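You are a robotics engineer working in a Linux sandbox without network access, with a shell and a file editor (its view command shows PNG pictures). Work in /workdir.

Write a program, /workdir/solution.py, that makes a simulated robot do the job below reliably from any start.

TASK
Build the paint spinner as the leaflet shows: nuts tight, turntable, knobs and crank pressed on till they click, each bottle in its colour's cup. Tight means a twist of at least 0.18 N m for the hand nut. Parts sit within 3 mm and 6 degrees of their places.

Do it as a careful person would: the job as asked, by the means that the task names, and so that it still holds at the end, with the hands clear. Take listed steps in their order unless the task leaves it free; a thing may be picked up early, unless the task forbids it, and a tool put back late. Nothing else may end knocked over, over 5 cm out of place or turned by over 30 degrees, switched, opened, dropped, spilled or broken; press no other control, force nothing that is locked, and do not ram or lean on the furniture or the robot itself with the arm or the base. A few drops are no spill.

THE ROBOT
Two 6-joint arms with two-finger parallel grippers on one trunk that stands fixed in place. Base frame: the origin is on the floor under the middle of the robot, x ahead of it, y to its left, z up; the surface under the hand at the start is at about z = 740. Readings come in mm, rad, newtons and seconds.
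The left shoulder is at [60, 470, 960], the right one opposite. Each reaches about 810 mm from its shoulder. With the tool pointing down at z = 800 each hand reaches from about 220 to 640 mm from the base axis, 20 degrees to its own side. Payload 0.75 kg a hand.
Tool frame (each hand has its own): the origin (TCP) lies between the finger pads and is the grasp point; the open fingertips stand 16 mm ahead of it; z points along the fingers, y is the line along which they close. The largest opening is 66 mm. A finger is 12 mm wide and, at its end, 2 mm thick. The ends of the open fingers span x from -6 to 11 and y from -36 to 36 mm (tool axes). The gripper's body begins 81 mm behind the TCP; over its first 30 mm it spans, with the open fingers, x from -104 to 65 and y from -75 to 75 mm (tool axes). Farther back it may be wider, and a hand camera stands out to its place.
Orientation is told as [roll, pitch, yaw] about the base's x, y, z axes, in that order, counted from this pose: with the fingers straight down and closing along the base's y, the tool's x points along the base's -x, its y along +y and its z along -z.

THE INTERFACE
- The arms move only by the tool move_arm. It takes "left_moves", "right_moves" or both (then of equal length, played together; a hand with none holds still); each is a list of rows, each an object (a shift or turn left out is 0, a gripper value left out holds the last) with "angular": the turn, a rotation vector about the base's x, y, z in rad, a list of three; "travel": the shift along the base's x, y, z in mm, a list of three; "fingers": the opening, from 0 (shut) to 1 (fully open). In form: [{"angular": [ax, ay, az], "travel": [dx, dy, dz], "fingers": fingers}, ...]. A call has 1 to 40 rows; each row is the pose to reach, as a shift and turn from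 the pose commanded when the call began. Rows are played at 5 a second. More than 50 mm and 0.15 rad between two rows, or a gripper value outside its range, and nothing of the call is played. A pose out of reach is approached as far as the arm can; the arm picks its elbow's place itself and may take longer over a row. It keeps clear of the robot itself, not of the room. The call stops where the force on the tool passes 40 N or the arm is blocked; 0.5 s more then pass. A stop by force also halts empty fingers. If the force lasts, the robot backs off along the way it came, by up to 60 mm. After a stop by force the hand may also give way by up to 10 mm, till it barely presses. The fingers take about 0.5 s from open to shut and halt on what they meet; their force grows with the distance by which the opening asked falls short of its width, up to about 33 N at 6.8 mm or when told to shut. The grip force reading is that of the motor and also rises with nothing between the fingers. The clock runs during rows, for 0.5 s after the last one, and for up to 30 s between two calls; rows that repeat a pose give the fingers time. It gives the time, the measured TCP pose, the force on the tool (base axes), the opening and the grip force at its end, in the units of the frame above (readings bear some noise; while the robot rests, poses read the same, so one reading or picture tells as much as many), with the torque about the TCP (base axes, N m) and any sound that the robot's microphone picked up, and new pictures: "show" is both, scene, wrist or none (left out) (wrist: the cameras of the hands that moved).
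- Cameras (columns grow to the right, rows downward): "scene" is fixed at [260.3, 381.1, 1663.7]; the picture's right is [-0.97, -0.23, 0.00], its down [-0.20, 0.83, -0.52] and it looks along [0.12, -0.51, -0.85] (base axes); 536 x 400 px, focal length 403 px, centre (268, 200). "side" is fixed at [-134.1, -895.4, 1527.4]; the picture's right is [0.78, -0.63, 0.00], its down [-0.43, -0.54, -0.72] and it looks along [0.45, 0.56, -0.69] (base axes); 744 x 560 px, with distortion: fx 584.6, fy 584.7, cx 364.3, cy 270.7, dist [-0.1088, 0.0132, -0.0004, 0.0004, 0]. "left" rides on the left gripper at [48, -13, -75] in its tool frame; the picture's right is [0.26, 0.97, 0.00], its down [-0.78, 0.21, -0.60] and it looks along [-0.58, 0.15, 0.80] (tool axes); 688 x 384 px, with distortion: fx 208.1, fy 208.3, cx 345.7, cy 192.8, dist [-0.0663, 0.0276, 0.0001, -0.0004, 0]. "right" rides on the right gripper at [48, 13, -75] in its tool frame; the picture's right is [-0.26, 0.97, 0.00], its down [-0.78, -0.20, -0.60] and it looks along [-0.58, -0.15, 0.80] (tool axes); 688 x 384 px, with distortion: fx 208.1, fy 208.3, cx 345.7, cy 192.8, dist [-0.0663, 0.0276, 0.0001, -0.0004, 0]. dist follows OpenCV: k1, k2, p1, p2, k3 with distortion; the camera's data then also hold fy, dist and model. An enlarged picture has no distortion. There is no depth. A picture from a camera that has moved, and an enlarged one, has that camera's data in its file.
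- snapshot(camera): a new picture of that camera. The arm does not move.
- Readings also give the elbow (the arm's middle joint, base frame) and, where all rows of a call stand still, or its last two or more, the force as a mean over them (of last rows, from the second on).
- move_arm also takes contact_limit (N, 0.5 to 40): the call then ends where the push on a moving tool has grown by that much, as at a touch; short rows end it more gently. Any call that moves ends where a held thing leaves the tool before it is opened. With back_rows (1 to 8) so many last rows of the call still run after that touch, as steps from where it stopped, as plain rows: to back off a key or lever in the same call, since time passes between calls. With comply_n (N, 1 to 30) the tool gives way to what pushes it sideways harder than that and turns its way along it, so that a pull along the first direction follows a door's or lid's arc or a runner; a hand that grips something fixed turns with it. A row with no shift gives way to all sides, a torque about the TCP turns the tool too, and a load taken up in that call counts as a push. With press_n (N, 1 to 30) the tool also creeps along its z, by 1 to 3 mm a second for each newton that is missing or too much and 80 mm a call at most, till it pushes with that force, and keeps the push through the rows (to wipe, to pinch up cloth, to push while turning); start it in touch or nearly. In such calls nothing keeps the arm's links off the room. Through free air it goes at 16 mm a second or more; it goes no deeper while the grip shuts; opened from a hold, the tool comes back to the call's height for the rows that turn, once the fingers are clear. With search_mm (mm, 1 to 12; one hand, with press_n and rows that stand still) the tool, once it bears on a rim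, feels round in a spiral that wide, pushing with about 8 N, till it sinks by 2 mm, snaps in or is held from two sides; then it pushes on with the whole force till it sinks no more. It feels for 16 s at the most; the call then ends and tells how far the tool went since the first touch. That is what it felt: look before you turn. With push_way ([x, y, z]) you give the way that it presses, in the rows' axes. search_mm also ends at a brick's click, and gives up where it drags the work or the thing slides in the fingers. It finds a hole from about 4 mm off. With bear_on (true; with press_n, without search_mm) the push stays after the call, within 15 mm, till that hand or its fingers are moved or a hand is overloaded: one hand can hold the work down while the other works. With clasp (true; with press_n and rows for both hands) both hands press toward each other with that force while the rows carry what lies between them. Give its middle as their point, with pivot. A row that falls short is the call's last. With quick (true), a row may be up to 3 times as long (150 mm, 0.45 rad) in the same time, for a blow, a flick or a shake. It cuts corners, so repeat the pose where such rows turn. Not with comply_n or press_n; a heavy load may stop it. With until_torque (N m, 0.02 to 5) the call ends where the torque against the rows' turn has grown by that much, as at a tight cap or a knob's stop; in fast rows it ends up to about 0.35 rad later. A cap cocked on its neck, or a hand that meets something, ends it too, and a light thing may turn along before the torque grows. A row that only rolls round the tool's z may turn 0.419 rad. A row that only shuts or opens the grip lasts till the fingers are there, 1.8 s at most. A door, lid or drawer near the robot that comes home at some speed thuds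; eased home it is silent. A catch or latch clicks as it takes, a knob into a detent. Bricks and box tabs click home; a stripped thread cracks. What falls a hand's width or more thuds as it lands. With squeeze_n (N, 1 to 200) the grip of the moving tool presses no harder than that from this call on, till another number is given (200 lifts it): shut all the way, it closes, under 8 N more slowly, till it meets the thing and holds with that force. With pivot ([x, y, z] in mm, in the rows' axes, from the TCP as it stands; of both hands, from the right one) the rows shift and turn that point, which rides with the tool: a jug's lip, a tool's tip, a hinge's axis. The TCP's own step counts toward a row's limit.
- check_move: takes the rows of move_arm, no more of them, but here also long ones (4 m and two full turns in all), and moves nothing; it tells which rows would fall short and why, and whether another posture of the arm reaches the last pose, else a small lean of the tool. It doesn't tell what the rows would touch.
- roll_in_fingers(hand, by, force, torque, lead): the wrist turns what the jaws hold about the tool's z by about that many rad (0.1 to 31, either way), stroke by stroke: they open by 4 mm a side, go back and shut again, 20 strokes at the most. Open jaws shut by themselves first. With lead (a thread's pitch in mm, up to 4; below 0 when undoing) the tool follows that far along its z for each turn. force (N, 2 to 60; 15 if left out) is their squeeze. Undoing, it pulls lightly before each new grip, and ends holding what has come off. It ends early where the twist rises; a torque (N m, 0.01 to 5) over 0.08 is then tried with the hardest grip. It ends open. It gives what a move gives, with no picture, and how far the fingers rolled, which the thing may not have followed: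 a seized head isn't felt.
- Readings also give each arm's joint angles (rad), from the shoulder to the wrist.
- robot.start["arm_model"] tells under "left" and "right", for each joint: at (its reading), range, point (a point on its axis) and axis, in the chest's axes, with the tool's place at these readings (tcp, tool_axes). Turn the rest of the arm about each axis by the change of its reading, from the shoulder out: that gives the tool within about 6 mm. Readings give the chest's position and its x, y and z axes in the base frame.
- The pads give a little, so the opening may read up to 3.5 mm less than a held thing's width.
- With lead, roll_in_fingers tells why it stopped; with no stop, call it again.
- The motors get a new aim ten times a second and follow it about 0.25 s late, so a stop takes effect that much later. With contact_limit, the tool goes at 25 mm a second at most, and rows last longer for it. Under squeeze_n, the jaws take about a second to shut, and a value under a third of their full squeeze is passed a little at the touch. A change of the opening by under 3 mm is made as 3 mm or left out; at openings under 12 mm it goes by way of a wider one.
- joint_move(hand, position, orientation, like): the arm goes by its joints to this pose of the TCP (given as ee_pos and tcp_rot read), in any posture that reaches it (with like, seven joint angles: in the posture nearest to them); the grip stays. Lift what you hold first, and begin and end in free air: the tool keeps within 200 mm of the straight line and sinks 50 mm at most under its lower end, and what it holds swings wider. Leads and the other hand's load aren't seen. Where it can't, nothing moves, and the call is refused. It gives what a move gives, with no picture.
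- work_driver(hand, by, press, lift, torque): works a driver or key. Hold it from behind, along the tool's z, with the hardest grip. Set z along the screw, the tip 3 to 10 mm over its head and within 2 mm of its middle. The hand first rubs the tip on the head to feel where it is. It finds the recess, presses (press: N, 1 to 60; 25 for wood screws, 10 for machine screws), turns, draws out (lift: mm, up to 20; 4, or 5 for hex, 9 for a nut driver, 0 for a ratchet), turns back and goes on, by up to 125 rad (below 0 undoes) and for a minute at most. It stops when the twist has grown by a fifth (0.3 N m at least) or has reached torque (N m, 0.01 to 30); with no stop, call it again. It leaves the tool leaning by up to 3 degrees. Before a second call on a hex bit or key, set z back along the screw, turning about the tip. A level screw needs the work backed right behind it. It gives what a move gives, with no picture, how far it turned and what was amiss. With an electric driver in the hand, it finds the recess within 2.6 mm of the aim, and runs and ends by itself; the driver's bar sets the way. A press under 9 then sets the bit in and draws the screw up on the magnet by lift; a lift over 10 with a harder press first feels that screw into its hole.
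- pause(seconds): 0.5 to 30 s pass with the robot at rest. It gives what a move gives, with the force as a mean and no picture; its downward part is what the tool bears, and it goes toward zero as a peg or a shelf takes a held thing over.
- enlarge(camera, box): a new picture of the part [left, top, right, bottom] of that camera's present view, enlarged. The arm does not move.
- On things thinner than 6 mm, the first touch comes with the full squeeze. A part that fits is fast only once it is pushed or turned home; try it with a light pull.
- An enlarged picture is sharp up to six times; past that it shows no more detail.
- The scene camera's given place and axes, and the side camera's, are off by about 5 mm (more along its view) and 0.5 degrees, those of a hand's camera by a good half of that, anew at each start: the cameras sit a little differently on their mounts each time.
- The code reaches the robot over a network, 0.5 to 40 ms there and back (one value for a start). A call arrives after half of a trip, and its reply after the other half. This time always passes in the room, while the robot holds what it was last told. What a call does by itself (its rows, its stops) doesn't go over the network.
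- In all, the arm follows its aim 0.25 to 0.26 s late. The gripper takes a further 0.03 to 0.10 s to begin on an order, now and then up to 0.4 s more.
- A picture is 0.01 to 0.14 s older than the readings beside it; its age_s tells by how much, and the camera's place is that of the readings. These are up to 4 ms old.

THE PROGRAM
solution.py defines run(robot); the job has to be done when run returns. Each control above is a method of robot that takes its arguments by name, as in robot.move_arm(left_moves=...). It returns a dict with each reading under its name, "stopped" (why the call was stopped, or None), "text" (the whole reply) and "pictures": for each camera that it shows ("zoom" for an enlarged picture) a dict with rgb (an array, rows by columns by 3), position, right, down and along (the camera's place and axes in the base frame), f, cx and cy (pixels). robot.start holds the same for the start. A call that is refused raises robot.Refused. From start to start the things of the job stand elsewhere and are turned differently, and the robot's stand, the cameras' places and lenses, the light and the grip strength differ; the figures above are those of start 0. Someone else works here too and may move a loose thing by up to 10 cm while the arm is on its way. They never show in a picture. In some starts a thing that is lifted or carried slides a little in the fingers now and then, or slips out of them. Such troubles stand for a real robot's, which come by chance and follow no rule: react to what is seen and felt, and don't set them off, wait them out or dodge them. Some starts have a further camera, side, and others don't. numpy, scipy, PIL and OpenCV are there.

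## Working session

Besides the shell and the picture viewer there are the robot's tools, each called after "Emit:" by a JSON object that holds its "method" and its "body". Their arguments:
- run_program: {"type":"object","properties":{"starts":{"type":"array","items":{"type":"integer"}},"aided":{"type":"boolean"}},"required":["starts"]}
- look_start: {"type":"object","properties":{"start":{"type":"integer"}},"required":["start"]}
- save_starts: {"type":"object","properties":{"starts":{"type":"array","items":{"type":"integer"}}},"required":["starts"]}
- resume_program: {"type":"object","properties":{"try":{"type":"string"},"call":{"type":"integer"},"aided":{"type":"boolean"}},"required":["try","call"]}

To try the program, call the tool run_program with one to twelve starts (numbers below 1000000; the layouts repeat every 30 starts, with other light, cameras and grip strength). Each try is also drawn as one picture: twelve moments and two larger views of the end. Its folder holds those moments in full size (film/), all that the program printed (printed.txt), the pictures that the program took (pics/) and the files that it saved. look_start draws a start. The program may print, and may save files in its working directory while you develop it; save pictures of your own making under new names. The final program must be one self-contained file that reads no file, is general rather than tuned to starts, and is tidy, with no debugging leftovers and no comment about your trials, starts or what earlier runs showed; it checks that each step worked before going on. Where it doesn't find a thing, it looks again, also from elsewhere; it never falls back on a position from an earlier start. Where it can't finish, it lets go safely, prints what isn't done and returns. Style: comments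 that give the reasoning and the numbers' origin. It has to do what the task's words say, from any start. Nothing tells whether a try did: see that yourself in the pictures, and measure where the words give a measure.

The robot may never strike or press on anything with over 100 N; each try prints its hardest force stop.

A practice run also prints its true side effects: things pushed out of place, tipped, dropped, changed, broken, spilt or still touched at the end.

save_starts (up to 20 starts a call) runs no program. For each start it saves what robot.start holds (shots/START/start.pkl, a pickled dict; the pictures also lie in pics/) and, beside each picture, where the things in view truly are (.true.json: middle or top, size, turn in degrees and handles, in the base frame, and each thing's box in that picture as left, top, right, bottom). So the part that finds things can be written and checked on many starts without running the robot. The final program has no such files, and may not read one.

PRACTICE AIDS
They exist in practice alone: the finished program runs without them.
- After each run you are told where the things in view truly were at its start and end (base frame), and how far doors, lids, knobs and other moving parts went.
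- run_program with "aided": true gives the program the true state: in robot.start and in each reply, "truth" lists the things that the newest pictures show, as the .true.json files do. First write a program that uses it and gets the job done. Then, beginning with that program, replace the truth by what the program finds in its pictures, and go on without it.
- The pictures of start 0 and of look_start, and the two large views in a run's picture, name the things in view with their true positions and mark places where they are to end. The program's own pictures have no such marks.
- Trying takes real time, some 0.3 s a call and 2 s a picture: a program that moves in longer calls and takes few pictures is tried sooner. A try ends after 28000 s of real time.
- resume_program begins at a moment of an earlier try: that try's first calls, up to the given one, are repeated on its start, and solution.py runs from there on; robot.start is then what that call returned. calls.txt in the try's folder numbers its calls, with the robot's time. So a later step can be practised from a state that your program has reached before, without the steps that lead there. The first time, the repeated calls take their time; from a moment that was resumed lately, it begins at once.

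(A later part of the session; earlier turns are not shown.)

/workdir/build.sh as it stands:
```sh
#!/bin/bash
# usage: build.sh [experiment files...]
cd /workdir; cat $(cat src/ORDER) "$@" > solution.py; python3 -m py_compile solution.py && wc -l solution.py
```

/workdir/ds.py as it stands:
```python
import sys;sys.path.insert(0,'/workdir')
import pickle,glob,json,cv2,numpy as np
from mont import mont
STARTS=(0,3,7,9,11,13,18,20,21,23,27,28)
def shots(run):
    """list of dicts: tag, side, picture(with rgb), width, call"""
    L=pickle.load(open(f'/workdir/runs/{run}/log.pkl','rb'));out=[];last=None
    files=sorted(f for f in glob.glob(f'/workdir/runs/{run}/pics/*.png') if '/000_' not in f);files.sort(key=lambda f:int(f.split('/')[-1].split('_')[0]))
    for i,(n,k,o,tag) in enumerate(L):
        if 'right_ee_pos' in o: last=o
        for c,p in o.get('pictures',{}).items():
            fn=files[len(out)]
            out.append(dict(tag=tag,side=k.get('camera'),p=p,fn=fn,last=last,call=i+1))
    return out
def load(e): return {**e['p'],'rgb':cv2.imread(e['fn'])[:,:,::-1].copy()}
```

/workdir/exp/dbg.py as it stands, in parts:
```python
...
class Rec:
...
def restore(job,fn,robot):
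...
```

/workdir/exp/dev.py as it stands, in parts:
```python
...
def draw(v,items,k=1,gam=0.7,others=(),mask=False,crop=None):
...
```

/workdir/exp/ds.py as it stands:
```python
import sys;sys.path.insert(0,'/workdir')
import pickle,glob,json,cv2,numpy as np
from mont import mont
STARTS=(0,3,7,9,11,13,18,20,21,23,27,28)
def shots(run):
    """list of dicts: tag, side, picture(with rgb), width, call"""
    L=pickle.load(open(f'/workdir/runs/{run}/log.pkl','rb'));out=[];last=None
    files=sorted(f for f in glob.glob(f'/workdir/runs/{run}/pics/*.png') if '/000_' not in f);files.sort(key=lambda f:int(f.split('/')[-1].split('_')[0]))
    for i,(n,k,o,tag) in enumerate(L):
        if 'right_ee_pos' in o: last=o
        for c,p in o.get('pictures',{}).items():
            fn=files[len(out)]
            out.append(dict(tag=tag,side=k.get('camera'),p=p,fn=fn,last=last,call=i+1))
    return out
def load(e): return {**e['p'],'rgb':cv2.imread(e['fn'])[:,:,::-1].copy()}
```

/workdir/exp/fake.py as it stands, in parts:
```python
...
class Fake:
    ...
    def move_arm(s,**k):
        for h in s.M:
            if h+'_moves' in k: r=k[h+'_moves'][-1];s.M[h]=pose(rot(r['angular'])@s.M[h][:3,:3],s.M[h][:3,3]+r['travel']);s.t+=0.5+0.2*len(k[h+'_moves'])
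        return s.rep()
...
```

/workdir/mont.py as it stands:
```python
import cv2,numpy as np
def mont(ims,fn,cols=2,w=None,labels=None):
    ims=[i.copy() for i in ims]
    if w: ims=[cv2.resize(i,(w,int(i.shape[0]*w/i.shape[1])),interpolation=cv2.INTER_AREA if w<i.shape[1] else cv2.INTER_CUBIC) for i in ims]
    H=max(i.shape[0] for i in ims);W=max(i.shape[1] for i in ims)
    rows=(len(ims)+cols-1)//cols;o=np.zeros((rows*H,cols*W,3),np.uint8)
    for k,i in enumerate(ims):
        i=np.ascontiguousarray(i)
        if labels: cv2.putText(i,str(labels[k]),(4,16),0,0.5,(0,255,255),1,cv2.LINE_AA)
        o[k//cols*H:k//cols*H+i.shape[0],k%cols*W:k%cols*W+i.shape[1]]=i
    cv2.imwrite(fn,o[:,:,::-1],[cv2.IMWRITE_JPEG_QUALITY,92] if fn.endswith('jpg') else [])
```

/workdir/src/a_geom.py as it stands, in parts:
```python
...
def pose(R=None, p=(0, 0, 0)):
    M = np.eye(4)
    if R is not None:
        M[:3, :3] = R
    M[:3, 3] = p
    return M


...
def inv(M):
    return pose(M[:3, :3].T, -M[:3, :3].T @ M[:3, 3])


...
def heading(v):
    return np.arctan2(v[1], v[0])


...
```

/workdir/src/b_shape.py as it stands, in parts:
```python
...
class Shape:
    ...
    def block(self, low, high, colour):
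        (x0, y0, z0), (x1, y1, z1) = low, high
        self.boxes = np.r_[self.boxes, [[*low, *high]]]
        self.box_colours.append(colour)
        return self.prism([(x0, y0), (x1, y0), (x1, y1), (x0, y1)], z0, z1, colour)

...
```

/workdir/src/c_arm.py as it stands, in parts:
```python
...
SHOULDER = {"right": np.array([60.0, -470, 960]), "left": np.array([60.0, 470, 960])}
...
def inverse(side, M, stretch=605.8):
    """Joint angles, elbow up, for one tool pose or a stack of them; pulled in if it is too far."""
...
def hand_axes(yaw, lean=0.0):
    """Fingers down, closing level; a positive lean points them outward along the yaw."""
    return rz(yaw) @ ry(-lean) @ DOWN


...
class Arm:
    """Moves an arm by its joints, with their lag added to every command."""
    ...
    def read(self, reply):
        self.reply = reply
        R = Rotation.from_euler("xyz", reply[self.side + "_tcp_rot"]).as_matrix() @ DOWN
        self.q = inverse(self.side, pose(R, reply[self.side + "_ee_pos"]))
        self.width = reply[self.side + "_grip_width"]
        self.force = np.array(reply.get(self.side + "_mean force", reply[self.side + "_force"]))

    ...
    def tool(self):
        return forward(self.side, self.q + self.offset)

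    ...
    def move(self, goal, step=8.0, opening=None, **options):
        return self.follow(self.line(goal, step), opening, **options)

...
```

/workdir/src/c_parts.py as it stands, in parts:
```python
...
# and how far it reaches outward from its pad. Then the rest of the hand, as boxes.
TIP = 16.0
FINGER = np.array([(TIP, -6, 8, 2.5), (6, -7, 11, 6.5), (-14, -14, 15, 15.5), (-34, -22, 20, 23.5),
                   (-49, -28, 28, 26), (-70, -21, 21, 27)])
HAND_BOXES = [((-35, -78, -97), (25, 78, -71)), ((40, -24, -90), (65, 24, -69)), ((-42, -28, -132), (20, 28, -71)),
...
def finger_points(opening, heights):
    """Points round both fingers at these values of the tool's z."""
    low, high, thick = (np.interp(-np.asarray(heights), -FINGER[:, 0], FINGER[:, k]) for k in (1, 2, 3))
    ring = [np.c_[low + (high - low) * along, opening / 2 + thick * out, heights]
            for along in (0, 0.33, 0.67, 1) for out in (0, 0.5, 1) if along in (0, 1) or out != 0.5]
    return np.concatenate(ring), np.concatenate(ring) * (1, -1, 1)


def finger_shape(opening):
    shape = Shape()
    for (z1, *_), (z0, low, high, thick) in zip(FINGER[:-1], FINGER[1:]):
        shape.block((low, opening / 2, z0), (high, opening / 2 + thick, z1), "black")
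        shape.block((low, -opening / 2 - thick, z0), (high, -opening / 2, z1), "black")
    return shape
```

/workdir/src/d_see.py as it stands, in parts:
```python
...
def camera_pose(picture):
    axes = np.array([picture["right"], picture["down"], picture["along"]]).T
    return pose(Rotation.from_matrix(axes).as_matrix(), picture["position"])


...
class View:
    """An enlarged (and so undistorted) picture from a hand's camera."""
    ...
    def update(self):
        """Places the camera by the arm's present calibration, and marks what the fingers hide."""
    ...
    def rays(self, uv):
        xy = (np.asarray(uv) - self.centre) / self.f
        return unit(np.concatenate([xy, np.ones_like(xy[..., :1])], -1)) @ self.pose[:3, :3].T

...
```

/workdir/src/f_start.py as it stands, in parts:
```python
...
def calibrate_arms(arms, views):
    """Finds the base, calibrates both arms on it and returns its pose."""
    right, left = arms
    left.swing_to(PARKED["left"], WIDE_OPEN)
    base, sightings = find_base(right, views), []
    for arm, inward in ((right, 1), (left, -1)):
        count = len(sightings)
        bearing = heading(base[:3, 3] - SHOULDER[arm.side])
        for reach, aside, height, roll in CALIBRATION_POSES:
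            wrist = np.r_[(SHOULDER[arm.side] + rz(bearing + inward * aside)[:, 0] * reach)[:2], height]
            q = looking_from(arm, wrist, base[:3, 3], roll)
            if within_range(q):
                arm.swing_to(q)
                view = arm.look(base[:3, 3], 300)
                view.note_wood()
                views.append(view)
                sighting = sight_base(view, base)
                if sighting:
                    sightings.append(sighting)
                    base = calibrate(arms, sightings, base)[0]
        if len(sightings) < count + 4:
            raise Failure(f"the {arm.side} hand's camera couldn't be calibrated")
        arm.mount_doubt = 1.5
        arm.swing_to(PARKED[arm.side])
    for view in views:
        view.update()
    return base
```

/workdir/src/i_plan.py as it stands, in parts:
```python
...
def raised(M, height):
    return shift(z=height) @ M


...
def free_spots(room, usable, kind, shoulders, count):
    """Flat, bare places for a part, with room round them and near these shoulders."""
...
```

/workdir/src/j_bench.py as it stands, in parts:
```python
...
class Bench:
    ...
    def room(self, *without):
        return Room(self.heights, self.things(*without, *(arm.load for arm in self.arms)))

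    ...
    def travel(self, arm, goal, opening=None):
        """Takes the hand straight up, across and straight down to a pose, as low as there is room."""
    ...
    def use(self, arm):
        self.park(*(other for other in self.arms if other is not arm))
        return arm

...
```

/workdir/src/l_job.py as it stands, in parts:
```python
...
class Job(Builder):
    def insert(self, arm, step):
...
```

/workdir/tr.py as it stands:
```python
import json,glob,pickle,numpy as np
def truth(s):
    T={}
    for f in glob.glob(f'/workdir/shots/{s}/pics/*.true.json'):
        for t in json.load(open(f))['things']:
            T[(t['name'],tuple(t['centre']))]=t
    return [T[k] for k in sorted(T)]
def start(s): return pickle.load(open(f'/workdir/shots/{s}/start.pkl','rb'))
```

```bash
cd /workdir && cat > exp/ov.py <<'E'
import sys,glob,cv2;sys.path.insert(0,'/workdir')
from mont import mont
# ov.py cols width run:pattern ...
ims=[];lab=[]
for a in sys.argv[3:]:
    r,p=a.split(':')
    for f in sorted(glob.glob(f'/workdir/runs/{r}/o{p}*.jpg')): ims.append(cv2.imread(f)[:,:,::-1]);lab.append(r.split('start')[1]+' '+f.split('/')[-1][:-4])
mont(ims,'/workdir/v/a.jpg',int(sys.argv[1]),int(sys.argv[2]),lab);print(len(ims))
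E
for s in 1 5 12 24; do echo == $s; grep '^#' runs/011_start$s/log.txt | grep -v found | grep -v turned | cut -c1-170 | tail -n +2 | head -40; done; ls runs/011_start12/*.jpg runs/011_start5/*.jpg | tail -30
```

```text
== 1
# 149 279s see crank gear inspect 0.72 d [-0.26  0.89 -0.05] [-0.98 -0.63  0.11] at [ 491.24 -539.68  745.51] tilt 0.48
# 149 279s plan crank gear 0.08 right 0.11 0.00 [ 0.97 -0.25 48.  ] None
# 152 283s see crank gear take 0.71 d [ 0.02 -0.27 -0.05] [-0.04 -0.14  0.67] at [ 491.13 -539.77  746.27] tilt 0.32
# 158 289s see crank gear check_load 0.80 d [ 0.34 -0.07 -0.02] [ 0.16 -0.54  0.4 ] at [ 490.1  -540.17  785.39] tilt 0.65
# 163 294s see base see_base 0.63 d [ 0.19 -0.01 -0.04] [0.5  0.26 0.52] at [ 432.95 -279.04  748.52] tilt 0.19
# 163 294s base [0.17 0.09 0.15] [ 1.38 -0.66 -0.04]
# 164 294s see crank gear check_load 0.89 d [ 0.09  0.22 -0.1 ] [ 0.03 -0.13  0.04] at [ 358.27 -194.52  789.4 ] tilt 0.45
# 180 311s sunk 0.79 31.20
# 183 313s see crank gear insert 0.84 d [-0.04 -0.16 -0.46] [-1.39  0.1   0.88] at [ 358.05 -264.37  749.  ] tilt 0.16
# 183 313s seen on seat 0.84 [-1.39  0.1   0.88]
# 183 313s CHECKPOINT 1
# 186 318s see double gear inspect 0.91 d [-0.1   0.94 -0.12] [-1.06 -1.47 -0.83] at [ 372.69 -517.35  746.49] tilt 0.26
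# 186 318s plan double gear 0.21 right 0.05 0.00 [ 0.99 -0.16 38.2 ] None
# 189 321s see double gear take 0.96 d [-0.09  0.06 -0.03] [ 0.3   0.   -0.37] at [ 373.04 -517.28  746.08] tilt 0.16
# 196 328s see double gear check_load 0.91 d [ 0.05 -0.15 -0.13] [ 0.24 -0.38 -0.05] at [ 372.47 -518.28  787.07] tilt 0.28
# 201 333s see base see_base 0.43 d [0. 0. 0.] [0. 0. 0.] at [ 433.82 -279.96  747.96] tilt 0.19
# 201 333s Traceback (most recent call last):
== 5
# 99 190s see crank gear inspect 0.84 d [0.17 0.05 0.03] [-0.51  0.56  1.65] at [ 553.04 -538.75  745.47] tilt 0.05
# 99 190s plan crank gear 0.08 right 0.01 0.00 [ 0.92 -0.39 48.  ] None
# 102 194s see crank gear take 0.87 d [-0.08 -0.05 -0.03] [-0.32  0.17 -0.14] at [ 552.69 -538.57  745.41] tilt 0.10
# 108 200s see crank gear check_load 0.77 d [ 0.77 -0.26 -0.28] [-0.23 -0.74  0.25] at [ 551.97 -539.07  782.94] tilt 0.75
# 113 205s see base see_base 0.55 d [-0.1  -0.02  0.  ] [-0.76  0.16 -0.1 ] at [ 469.84 -277.7   747.9 ] tilt 0.10
# 113 205s base [-0.07 -0.11 -0.01] [-0.75  0.17 -0.13]
# 114 205s see crank gear check_load 0.76 d [ 0.01 -0.07 -0.08] [-0.   -0.08  0.13] at [ 518.69 -330.33  793.26] tilt 0.45
# 129 221s sunk 0.23 31.20
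# 132 223s see crank gear insert 0.89 d [-0.07 -0.01 -0.11] [-0.2  -0.26  0.21] at [ 474.83 -353.75  748.18] tilt 0.07
# 132 223s seen on seat 0.89 [-0.2  -0.26  0.21]
# 132 223s CHECKPOINT 1
# 135 227s see double gear inspect 0.94 d [ 0.78  0.41 -0.03] [-0.67 -0.11  0.39] at [ 432.91 -530.7   745.91] tilt 0.18
# 135 227s plan double gear 0.22 right 0.04 0.00 [ 0.95 -0.31 38.2 ] None
# 138 231s see double gear take 0.96 d [-0.13  0.05 -0.05] [-0.07 -0.16 -0.6 ] at [ 432.9  -530.83  745.28] tilt 0.17
# 145 238s see double gear check_load 0.83 d [-0.34  0.01  0.38] [0.22 0.18 0.12] at [ 433.14 -529.83  784.28] tilt 0.28
# 150 243s see base see_base 0.63 d [-0.17  0.05  0.  ] [ 0.2  -0.2   0.38] at [ 470.05 -277.89  748.26] tilt 0.24
# 150 243s base [-0.1  -0.02  0.02] [ 0.23 -0.31  0.59]
# 151 243s see double gear check_load 0.79 d [0.08 0.09 0.1 ] [-0.07  0.07 -0.  ] at [ 504.34 -336.08  812.22] tilt 0.18
# 152 243s see crank gear meshing 0.91 d [ 0.08 -0.1  -0.06] [-0.03  0.48 -0.62] at [ 475.06 -353.58  748.29] tilt 0.16
# 168 259s sunk -0.56 31.20
# 171 261s see double gear insert 0.97 d [ 0.18 -0.09  1.61] [-0.41 -0.22 -0.63] at [ 478.78 -293.94  747.89] tilt 0.20
# 171 261s seen on seat 0.97 [-0.41 -0.22 -0.63]
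# 171 261s CHECKPOINT 2
# 174 265s see spindle inspect 0.82 d [ 0.26 -0.14 -0.15] [-0.87 -0.59  0.99] at [427.55 -85.57 745.14] tilt 0.12
# 174 265s plan spindle 0.08 right 0.05 0.00 [ 0.89  0.45 52.  ] None
# 177 269s see spindle take 0.72 d [ 0.07  0.1  -0.03] [-0.16 -0.61 -0.17] at [427.39 -86.19 744.92] tilt 0.15
# 186 278s see spindle check_load 0.41 d [0. 0. 0.] [0. 0. 0.] at [426.06 -86.51 782.03] tilt 0.58
# 186 278s mishap can't be seen in the hand
# 193 287s see base see_base 0.54 d [0.24 0.09 0.  ] [-0.48 -0.2  -0.85] at [ 469.6  -278.2   747.61] tilt 0.08
# 193 287s base [0.17 0.11 0.03] [-0.42 -0.31 -0.69]
# 194 287s see spindle check_load 0.50 d [0. 0. 0.] [0. 0. 0.] at [ 503.19 -233.39  793.34] tilt 0.35
# 194 287s Traceback (most recent call last):
== 12
# 99 191s see crank gear inspect 0.74 d [ 0.59  0.68 -0.06] [-1.02 -0.04  1.46] at [ 515.56 -534.55  746.59] tilt 0.52
# 99 191s plan crank gear 0.08 right 0.07 0.00 [ 0.97 -0.26 48.  ] None
# 102 194s see crank gear take 0.76 d [ 0.05 -0.4   0.02] [-0.22 -0.15  0.03] at [ 515.19 -534.71  746.84] tilt 0.48
# 111 204s see crank gear check_load 0.81 d [-0.25  0.17 -0.05] [-0.16 -0.72 -0.09] at [ 515.04 -535.15  786.9 ] tilt 0.14
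# 116 209s see base see_base 0.48 d [0. 0. 0.] [0. 0. 0.] at [ 470.98 -272.82  748.  ] tilt 0.00
# 116 209s Traceback (most recent call last):
== 24
# 99 188s see crank gear inspect 0.84 d [ 0.    0.92 -0.1 ] [-2.32 -0.31  1.14] at [ 558.74 -565.35  744.7 ] tilt 0.09
# 99 188s plan crank gear 0.06 right 0.03 0.00 [ 0.97 -0.23 41.  ] None
# 102 192s see crank gear take 0.86 d [ 0.21 -0.2  -0.02] [-0.43 -0.27  0.45] at [ 558.26 -565.61  745.25] tilt 0.27
# 109 200s see crank gear check_load 0.80 d [ 0.11 -0.05  0.22] [ 0.13 -0.99  0.13] at [ 558.91 -566.74  781.86] tilt 0.24
# 114 204s see base see_base 0.63 d [ 0.01 -0.12 -0.04] [-1.08 -0.26 -0.68] at [ 520.55 -315.68  747.32] tilt 0.12
# 114 204s base [-0.01 -0.16 -0.05] [-1.12 -0.34 -0.97]
# 115 204s see crank gear check_load 0.82 d [0.16 0.02 0.08] [-0.04  0.11  0.12] at [ 530.2  -441.81  813.99] tilt 0.07
# 130 220s sunk 1.27 31.20
# 133 222s see crank gear insert 0.88 d [-0.2  -0.1   2.49] [0.13 0.46 0.59] at [ 529.7  -390.74  747.66] tilt 0.23
# 133 222s seen on seat 0.88 [0.13 0.46 0.59]
# 133 222s CHECKPOINT 1
# 136 226s see double gear inspect 0.93 d [ 0.62  0.83 -0.03] [-1.34 -0.81  0.18] at [ 443.64 -536.87  745.83] tilt 0.12
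# 136 226s plan double gear 0.21 right 0.03 0.00 [ 0.94 -0.34 38.2 ] None
# 139 230s see double gear take 0.97 d [ 0.02 -0.04 -0.04] [-0.23 -0.39 -0.53] at [ 443.45 -537.24  745.27] tilt 0.02
# 146 236s see double gear check_load 0.85 d [-0.04 -0.08 -0.02] [0.07 0.87 0.06] at [ 442.71 -536.87  783.73] tilt 0.28
# 153 246s see base see_base 0.58 d [ 0.03 -0.    0.04] [-0.06 -1.   -0.35] at [ 520.45 -316.76  746.69] tilt 0.17
# 153 246s base [-0.07 -0.11  0.03] [ 0.   -0.72 -0.51]
# 154 246s see double gear check_load 0.86 d [ 0.07  0.1  -0.  ] [-0.11  0.02  0.11] at [ 573.99 -305.81  790.55] tilt 0.24
# 155 246s see crank gear meshing 0.77 d [0.25 0.02 0.03] [-0.02  0.17 -0.36] at [ 529.71 -391.29  746.89] tilt 0.19
# 161 252s sunk 27.75 31.20
# 162 271s searched 0.65
# 163 272s sunk 4.16
# 207 373s see double gear insert 0.24 d [0. 0. 0.] [0. 0. 0.] at [ 530.41 -331.72  746.59] tilt 0.00
# 207 373s seen on seat 0.24 [0. 0. 0.]
# 207 373s CHECKPOINT 2
# 210 377s see spindle inspect 0.84 d [ 0.12  0.28 -0.14] [ 0.13 -0.87 -0.88] at [484.88 -97.91 742.91] tilt 0.14
# 210 377s plan spindle 0.08 right 0.06 0.00 [ 0.77  0.64 45.  ] None
# 213 381s see spindle take 0.80 d [ 0.01 -0.01 -0.04] [-0.57 -0.19 -0.18] at [484.31 -98.05 742.61] tilt 0.06
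# 220 388s see spindle check_load 0.36 d [0. 0. 0.] [0. 0. 0.] at [483.43 -98.75 778.91] tilt 0.39
# 220 388s mishap can't be seen in the hand
# 227 397s see base see_base 0.59 d [ 0.08  0.21 -0.32] [-2.16 -3.45  0.11] at [ 518.35 -319.94  746.63] tilt 0.06
# 227 397s base [ 0.09  0.27 -0.32] [-2.17 -3.57 -0.11]
# 228 397s see spindle check_load 0.36 d [0. 0. 0.] [0. 0. 0.] at [ 552.5  -271.47  790.61] tilt 0.32
# 228 397s Traceback (most recent call last):
runs/011_start12/o0099_001_crank_gear.jpg
runs/011_start12/o0102_002_crank_gear.jpg
runs/011_start12/o0111_003_crank_gear.jpg
runs/011_start12/o0116_004_base.jpg
runs/011_start5/o0099_001_crank_gear.jpg
runs/011_start5/o0102_002_crank_gear.jpg
runs/011_start5/o0108_003_crank_gear.jpg
runs/011_start5/o0113_004_base.jpg
runs/011_start5/o0113_005_pin.jpg
runs/011_start5/o0114_006_crank_gear.jpg
runs/011_start5/o0132_007_crank_gear.jpg
runs/011_start5/o0135_008_double_gear.jpg
runs/011_start5/o0138_009_double_gear.jpg
runs/011_start5/o0145_010_double_gear.jpg
runs/011_start5/o0150_011_base.jpg
runs/011_start5/o0150_012_pin.jpg
runs/011_start5/o0151_013_double_gear.jpg
runs/011_start5/o0152_014_crank_gear.jpg
runs/011_start5/o0171_015_double_gear.jpg
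runs/011_start5/o0174_016_spindle.jpg
runs/011_start5/o0177_017_spindle.jpg
runs/011_start5/o0186_018_spindle.jpg
runs/011_start5/o0193_019_base.jpg
runs/011_start5/o0193_020_pin.jpg
runs/011_start5/o0194_021_spindle.jpg
```

```bash
cd /workdir && rm -f v/a.jpg && python3 exp/ov.py 2 688 011_start5:0113 011_start5:0114 011_start5:0177 011_start5:0186 011_start5:0193_019 011_start12:0116 011_start1:0201
```

```text
8
```

View /workdir/v/a.jpg

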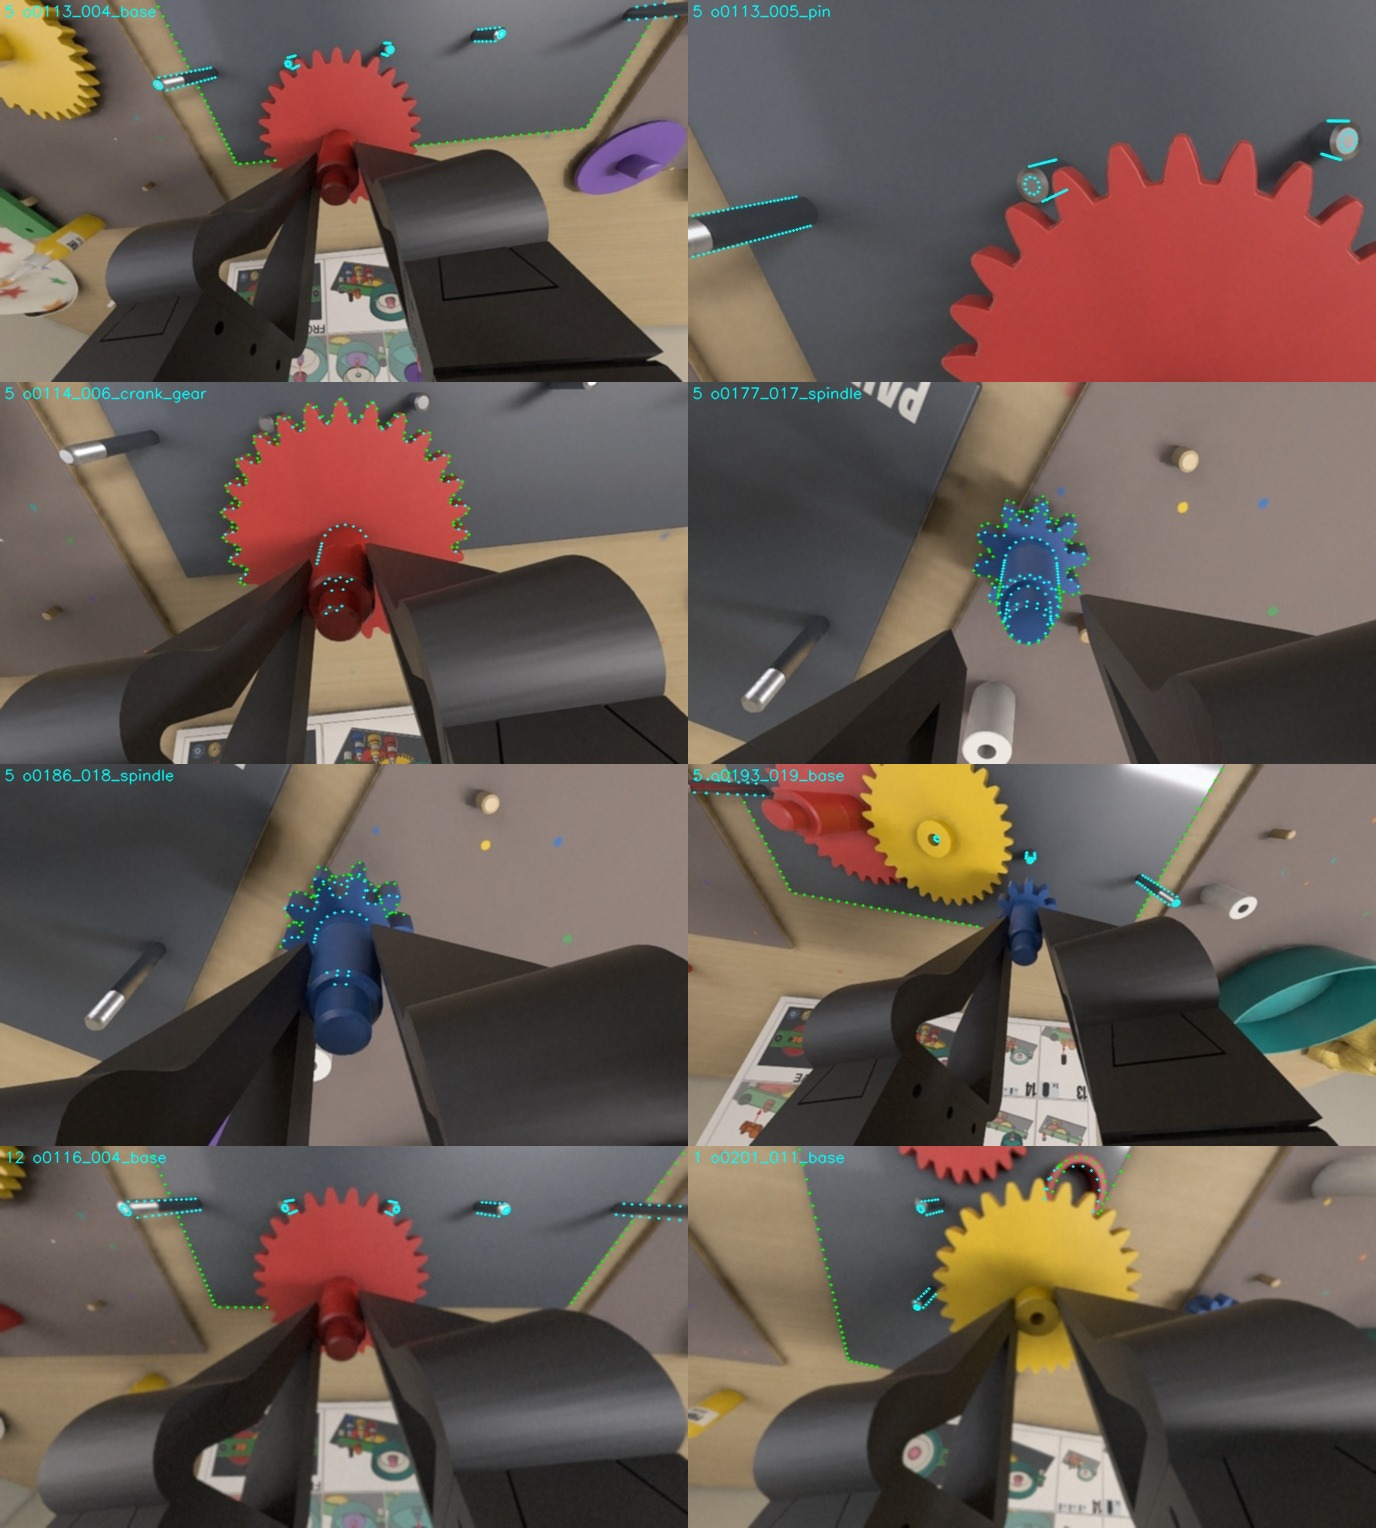

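```bash
cd /workdir && cat >> exp/dev.py <<'E'
import gzip,json,glob
def run_arms(run,ck='0'):
    d=pickle.load(gzip.open(f'/workdir/runs/{run}/ck_{ck}.pkl','rb'));arms={}
    for side,e in zip(('right','left'),d['arms']):
        a=Arm.__new__(Arm);vars(a).update(e);a.side,a.load=side,None;arms[side]=a
    return arms,d
def run_views(run,arms=None,first=0):
    """call number -> function giving the View"""
    arms=arms or run_arms(run,sorted(glob.glob(f'/workdir/runs/{run}/ck_*'))[0].split('ck_')[1][:-4])[0]
    L=pickle.load(open(f'/workdir/runs/{run}/log.pkl','rb'));out={};last=None
    files=sorted((f for f in glob.glob(f'/workdir/runs/{run}/pics/*zoom*.png')),key=lambda f:int(f.split('/')[-1].split('_')[0]))
    E=[i for i,e in enumerate(L) if e[0]=='enlarge'];files=files[len(files)-len(E):]
    for i,f in zip(E,files):
        w=[e[2] for e in L[:i] if e[0]!='enlarge'];side=L[i][1]['camera']
        def mk(f=f,side=side,w=w[-1][side+'_grip_width'] if w else 66):
            p=json.load(open(f[:-4]+'.json'));p['rgb']=cv2.imread(f)[:,:,::-1].copy();a=arms[side];a.width=w
            a.q=inverse(side,camera_pose(p)@inv(a.told_mount));return View(p,a)
        out[i+1+first]=mk
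    return out
E
cat > exp/u3.py <<'E'
from dev import *
V=run_views('011_start5');print(list(V)[-25:])
ims=[draw(V[n](),[],1,0.55,mask=True) for n in (186,192,177,145,99,112)]
mont(ims,'v/a.jpg',2)
E
rm -f v/a.jpg; ls runs/011_start5/pics | tail -3; cat $(ls runs/011_start5/pics/*.json | tail -1); python3 exp/u3.py
```

```text
223_zoom.png
224_zoom.json
224_zoom.png
{"position": [453.6, -250.3, 918.4], "right": [-0.2398, 0.9704, -0.0294], "down": [0.7841, 0.2115, 0.5834], "along": [0.5724, 0.1167, -0.8117], "f": 431.7, "cx": 360.8, "cy": 266.9, "age_s": 0.032}[88, 90, 92, 94, 99, 102, 108, 112, 113, 114, 132, 135, 138, 145, 149, 150, 151, 152, 171, 174, 177, 186, 192, 193, 194]
```

View /workdir/v/a.jpg

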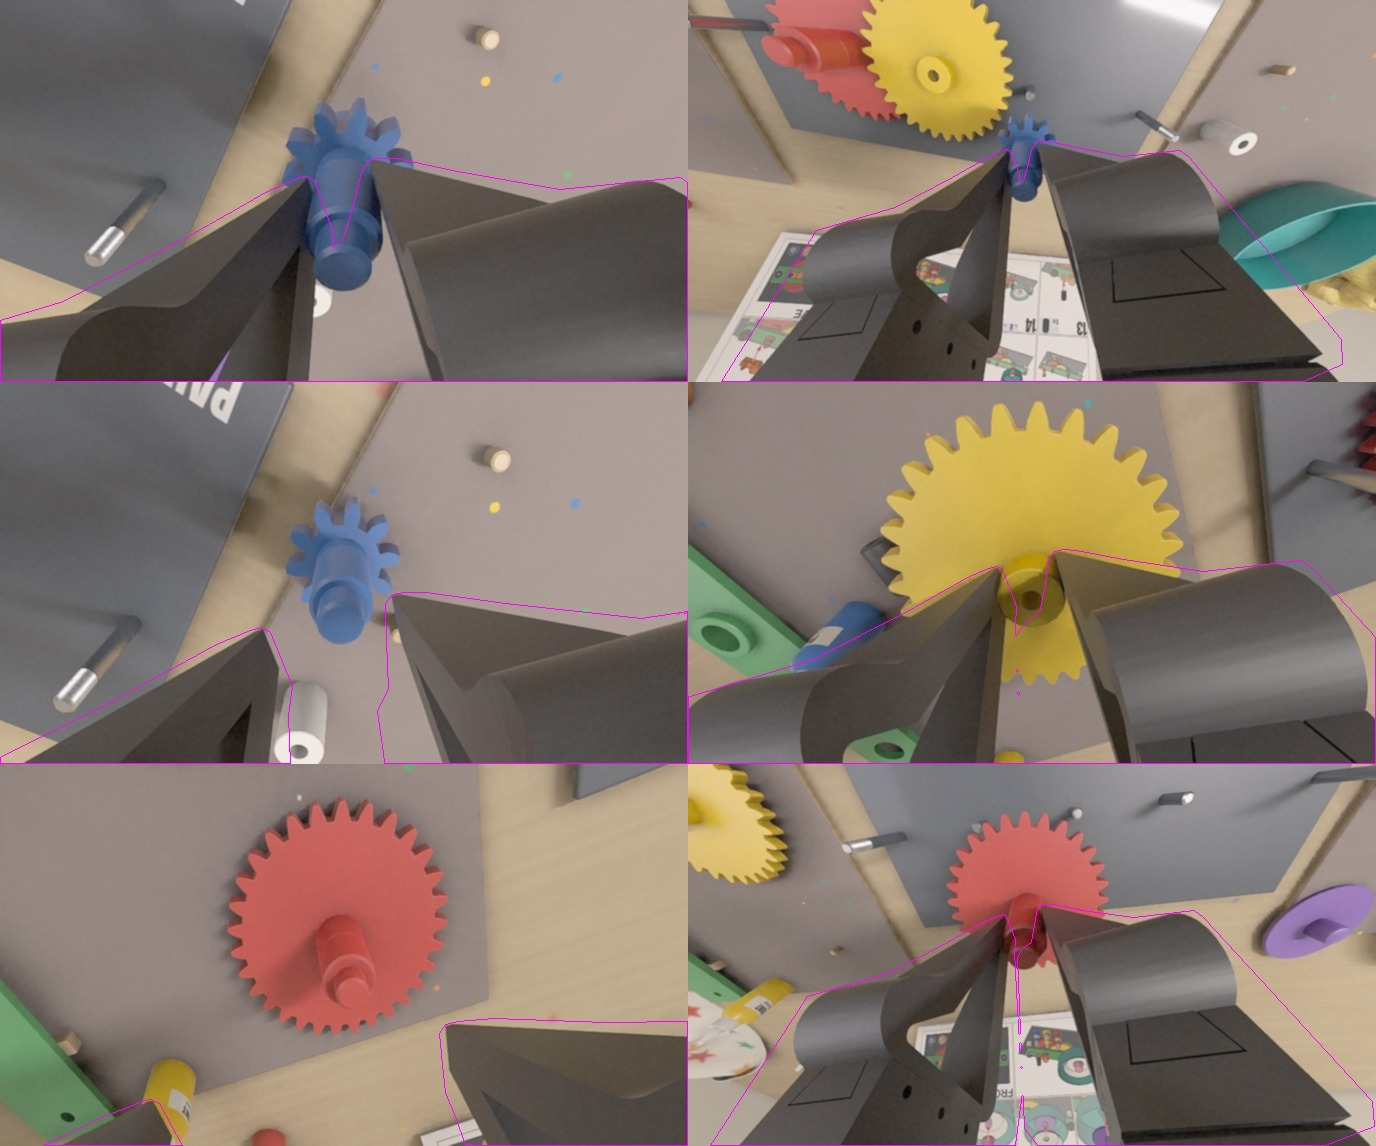

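```bash
cd /workdir && cat > exp/u4.py <<'E'
from dev import *
V=run_views('011_start5')
for n in (192,112,177):
    v=V[n]();print('opening',v.opening)
    lum=v.rgb.max(2)
    T=inv(v.tool)@v.pose;eye=T[:3,3]
    for row in range(200,380,20):
        c0=335 if n!=177 else 345
        if lum[row,c0]<110: continue
        a=c0
        while lum[row,a]>90 and a>0:a-=1
        b=c0
        while lum[row,b]>90 and b<687:b+=1
        out=[]
        for col,k in((a,1),(a,2),(b,1),(b,2)):
            r=v.rays(np.array([col,row],float))@v.tool[:3,:3];t=np.arange(5,150,0.05);P=eye+t[:,None]*r
            lim=np.interp(-P[:,2],-FINGER[:,0],FINGER[:,k]);i=np.argmax(P[:,0]<lim);out.append('z%5.1f y%5.1f'%(P[i,2],abs(P[i,1])-v.opening/2))
        print(row,a,b,out)
E
python3 exp/u4.py
```

```text
opening 14.6
220 321 370 ['z-10.4 y  4.0', 'z-53.4 y -0.9', 'z-14.6 y  3.4', 'z-54.9 y  6.7']
240 320 376 ['z-19.1 y  4.7', 'z-56.6 y -1.1', 'z-23.0 y  4.4', 'z-57.9 y  7.0']
260 318 382 ['z-26.8 y  5.9', 'z-59.3 y -1.5', 'z-30.4 y  5.3', 'z-60.6 y  7.3']
280 317 387 ['z-33.9 y  6.5', 'z-61.8 y -1.6', 'z-37.1 y  5.7', 'z-62.9 y  7.5']
300 315 393 ['z-40.2 y  7.4', 'z-64.0 y -1.9', 'z-43.1 y  6.4', 'z-65.0 y  7.7']
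320 314 339 ['z-46.0 y  7.9', 'z-66.0 y -2.0', 'z-46.8 y -1.3', 'z-66.3 y  1.1']
340 312 405 ['z-52.0 y  7.9', 'z-67.8 y -2.2', 'z-54.6 y  7.6', 'z-68.6 y  8.1']
360 301 410 ['z-57.5 y 10.1', 'z-69.4 y -3.5', 'z-59.7 y  7.9', 'z-70.1 y  8.2']
opening 18.8
220 317 375 ['z-10.0 y  3.8', 'z-53.3 y -3.7', 'z-15.0 y  3.4', 'z-55.1 y  5.3']
240 315 381 ['z-18.8 y  4.9', 'z-56.4 y -4.0', 'z-23.3 y  4.3', 'z-58.1 y  5.6']
260 313 388 ['z-26.5 y  6.0', 'z-59.2 y -4.3', 'z-30.7 y  5.4', 'z-60.7 y  6.0']
300 320 349 ['z-40.4 y  3.4', 'z-64.1 y -3.3', 'z-41.5 y -7.6', 'z-64.5 y  0.4']
320 309 386 ['z-45.9 y  7.7', 'z-66.0 y -4.7', 'z-48.2 y  0.7', 'z-66.7 y  4.4']
340 307 412 ['z-51.8 y  7.7', 'z-67.8 y -4.9', 'z-54.8 y  7.5', 'z-68.6 y  6.7']
360 290 378 ['z-57.3 y 11.8', 'z-69.4 y -6.9', 'z-59.1 y -3.0', 'z-69.9 y  2.9']
opening 28.0
280 276 408 ['z 29.9 y  4.3', 'z-10.6 y -8.7', 'z 15.2 y  0.4', 'z-26.2 y  1.0']
300 314 415 ['z 15.8 y -6.8', 'z-25.5 y-10.9', 'z  7.8 y  1.0', 'z-33.8 y  1.4']
320 283 422 ['z 11.0 y  0.3', 'z-30.6 y-14.0', 'z  2.3 y  1.6', 'z-48.9 y  1.7']
340 273 429 ['z  5.2 y  2.1', 'z-41.4 y-11.9', 'z -2.4 y  2.1', 'z-50.6 y  1.8']
360 270 436 ['z  0.6 y  2.7', 'z-49.6 y -9.5', 'z -6.8 y  2.6', 'z-52.2 y  2.0']
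```

```bash
cd /workdir && python3 - <<'E'
p='src/c_parts.py';s=open(p).read()
s=s.replace('''    ring = [np.c_[low + (high - low) * along, opening / 2 + thick * out, heights]''','''    inner = SPLAY * (TIP - np.asarray(heights))
    ring = [np.c_[low + (high - low) * along, opening / 2 + inner + (thick - inner) * out, heights]''')
s=s.replace('''TIP = 16.0
''','''TIP = 16.0
SPLAY = 0.1         # the inner faces part by so much a side for each mm from the tip
''')
s=s.replace('''        shape.block((low, opening / 2, z0), (high, opening / 2 + thick, z1), "black")
        shape.block((low, -opening / 2 - thick, z0), (high, -opening / 2, z1), "black")''','''        inner, outer = opening / 2 + SPLAY * (TIP - z1), opening / 2 + thick
        shape.block((low, inner, z0), (high, outer, z1), "black").block((low, -outer, z0), (high, -inner, z1), "black")''')
open(p,'w').write(s)
p='src/f_start.py';s=open(p).read()
s=s.replace('arm.mount_doubt = 1.5','arm.mount_doubt = 1.2');open(p,'w').write(s)
E
cat > exp/e8.py <<'E'
def run(robot):
    robot=Rec(robot);robot.job=job=Job.__new__(Job);restore(job,'/workdir/runs/011_start24/ck_0.pkl',robot)
    a=job.use(job.right)
    X=free_spots(job.room(),job.usable,'knob',[SHOULDER['right']],1)[0];print(X,np.linalg.norm((X-SHOULDER['right'])[:2]))
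    G=pose(hand_axes(heading(X-SHOULDER['right'])),X+(0,0,16))
    job.travel(a,raised(G,30),0)
    def raw(dz,n=3,**k):
        a.read(robot.move_arm(right_moves=[{'travel':[0,0,dz]}]*n,**k));return '%.1f/%.0f'%(a.tool[2,3]-G[2,3],a.force[2])
    def resync():
        raw(45);a.command=a.q.copy();a.move(raised(G,50),8);a.move(raised(G,8),4)
    a.move(raised(G,8),4)
    print('down',[raw(-2) for k in range(14)]);print('up',[raw(2) for k in range(24)]);resync()
    for name,k in (('p5',dict(press_n=5)),('p15',dict(press_n=15)),('p28',dict(press_n=28)),('search',dict(press_n=20,search_mm=2)),('bear',dict(press_n=15,bear_on=True))):
        print(name,raw(0,15,push_way=[0,0,-1],**k),'t %.1f'%a.reply['t'],np.round((a.tool-G)[:3,3],1),a.force,raw(0),[raw(2) for k in range(16)]);resync()
    a.read(robot.move_arm(right_moves=[{'travel':[0,0,-2*k]} for k in range(1,14)],contact_limit=3));print('limit',a.reply['stopped'],np.round((a.tool-G)[:3,3],1),a.force,raw(0),[raw(2) for k in range(16)]);resync()
    pickle.dump(robot.log,open('log.pkl','wb'))
E
./build.sh exp/dbg.py exp/e8.py
```

```text
1902 solution.py
```

Emit:
{"method": "resume_program", "body": {"try": "011_start24", "call": 94}}

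```text
start 24: the program ran to its end; ended at 388 s after 172 calls; force stops 2, the hardest at 49 N; side effects: none; picture: runs/012_start24/film.png
truly, at the start (base frame, mm): spinner base middle [519.0, -319.0, 771.0], turned -91.0 degrees; crank gear middle [556.0, -568.0, 776.0], turned -92.0 degrees; double gear middle [441.0, -539.0, 762.0], turned 82.0 degrees; spindle gear middle [482.0, -101.0, 778.0], turned 52.0 degrees; spacer middle [530.0, -125.0, 763.0], turned -62.0 degrees; spacer middle [362.0, -501.0, 763.0], turned -41.0 degrees; gear bridge middle [449.0, -732.0, 762.0], turned -2.0 degrees; splash guard middle [560.0, 44.0, 768.0], turned -92.0 degrees; paper dish middle [343.0, 145.0, 752.0], turned 174.0 degrees; squeeze bottle middle [654.0, -504.0, 778.0], turned -2.0 degrees; squeeze bottle middle [704.0, -611.0, 778.0], turned 44.0 degrees; squeeze bottle middle [314.0, -676.0, 783.0], turned -16.0 degrees; hand nut middle [348.0, -34.0, 753.0], turned 88.0 degrees; hand nut middle [344.0, -591.0, 753.0], turned 48.0 degrees; crank middle [287.0, -581.0, 756.0], turned -111.0 degrees; crank grip middle [389.0, -659.0, 754.0], turned -123.0 degrees
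truly, at the end (base frame, mm): spinner base middle [519.0, -319.0, 771.0], turned -91.0 degrees; crank gear middle [556.0, -568.0, 776.0], turned -92.0 degrees; double gear middle [441.0, -539.0, 762.0], turned 82.0 degrees; spindle gear middle [482.0, -101.0, 778.0], turned 52.0 degrees; spacer middle [530.0, -125.0, 763.0], turned -62.0 degrees; spacer middle [362.0, -501.0, 763.0], turned -41.0 degrees; gear bridge middle [449.0, -732.0, 762.0], turned -2.0 degrees; splash guard middle [560.0, 44.0, 768.0], turned -92.0 degrees; paper dish middle [343.0, 145.0, 752.0], turned 174.0 degrees; squeeze bottle middle [654.0, -504.0, 778.0], turned -2.0 degrees; squeeze bottle middle [704.0, -611.0, 778.0], turned 44.0 degrees; squeeze bottle middle [314.0, -676.0, 783.0], turned -16.0 degrees; hand nut middle [348.0, -34.0, 753.0], turned 88.0 degrees; hand nut middle [344.0, -591.0, 753.0], turned 48.0 degrees; crank middle [287.0, -581.0, 756.0], turned -111.0 degrees; crank grip middle [389.0, -659.0, 754.0], turned -123.0 degrees
[ 352. -242.  740.] 370.4699717925867
down ['5.0/2', '2.6/2', '0.8/2', '-0.8/2', '-1.9/4', '-1.9/10', '-2.0/15', '-2.0/21', '-2.0/25', '-2.0/30', '-2.1/34', '-2.0/1', '-2.0/3', '-2.0/7']
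up ['-2.0/7', '-2.0/7', '-2.0/6', '-2.0/3', '-2.0/-1', '-2.0/-2', '-2.0/-3', '-0.5/-3', '0.8/-3', '3.2/-3', '5.5/-3', '7.2/-3', '9.4/-3', '10.6/-3', '13.2/-3', '15.1/-3', '17.4/-3', '18.7/-3', '20.4/-3', '22.2/-3', '24.0/-3', '25.8/-3', '27.9/-3', '30.0/-3']
p5 -2.0/7 t 213.4 [-0.7 -0.9 -2. ] [-0.55 -0.57  6.92] -2.0/5 ['-2.1/1', '-2.0/-1', '-1.9/-2', '-2.0/-3', '-1.4/-3', '0.1/-3', '2.6/-3', '4.2/-3', '6.7/-3', '7.9/-3', '9.8/-3', '12.0/-3', '14.0/-3', '16.2/-3', '18.4/-3', '20.4/-3']
p15 -1.9/15 t 241.0 [ 1.  -0.7 -1.9] [-4.32 -2.81 15.27] -1.9/17 ['-1.9/17', '-1.9/17', '-1.9/14', '-1.9/10', '-1.9/4', '-2.1/-1', '-2.1/-1', '-1.8/-2', '-2.1/-3', '-0.2/-3', '1.8/-3', '3.6/-3', '5.3/-3', '7.2/-3', '9.7/-3', '10.9/-3']
p28 -1.8/9 t 267.2 [ 3.5  1.4 -1.8] [-1.65 -1.83  9.41] -1.6/-1 ['-1.8/-3', '-1.7/-3', '-0.5/-3', '2.3/-3', '4.0/-3', '6.3/-3', '8.4/-3', '10.5/-3', '12.3/-3', '13.5/-3', '15.9/-3', '17.9/-3', '19.8/-3', '21.8/-3', '23.7/-3', '25.4/-3']
search -1.6/10 t 309.4 [ 2.3  0.9 -1.6] [-1.7  -2.12 10.1 ] -1.6/8 ['-1.9/6', '-2.1/3', '-2.2/1', '-1.9/0', '-1.8/-1', '-1.9/-2', '-1.4/-3', '0.5/-3', '2.7/-3', '4.7/-3', '6.8/-3', '8.7/-3', '10.8/-3', '12.4/-3', '14.6/-3', '16.8/-3']
bear -1.9/16 t 337.3 [-0.7 -0.3 -1.9] [-4.08 -3.02 16.43] -1.9/21 ['-1.9/20', '-1.9/20', '-1.9/16', '-1.9/11', '-1.7/2', '-1.9/-1', '-1.9/-1', '-2.1/-2', '-2.1/-2', '-1.4/-3', '0.1/-3', '3.3/-3', '4.9/-3', '7.1/-3', '8.9/-3', '9.9/-3']
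limit stopped in row 12 (right hand): the force on the tool changed by as much as was asked; the commanded pose now lies on the row's line, as far along as the tool got [ 3.   1.2 -2. ] [-2.1 -1.9  6.7] -2.0/6 ['-2.0/6', '-2.0/1', '-1.9/-2', '-1.9/-3', '-0.9/-3', '1.6/-2', '4.0/-3', '5.1/-3', '7.3/-3', '9.6/-2', '11.8/-3', '12.7/-3', '14.9/-3', '16.6/-3', '19.2/-3', '20.2/-3']
```

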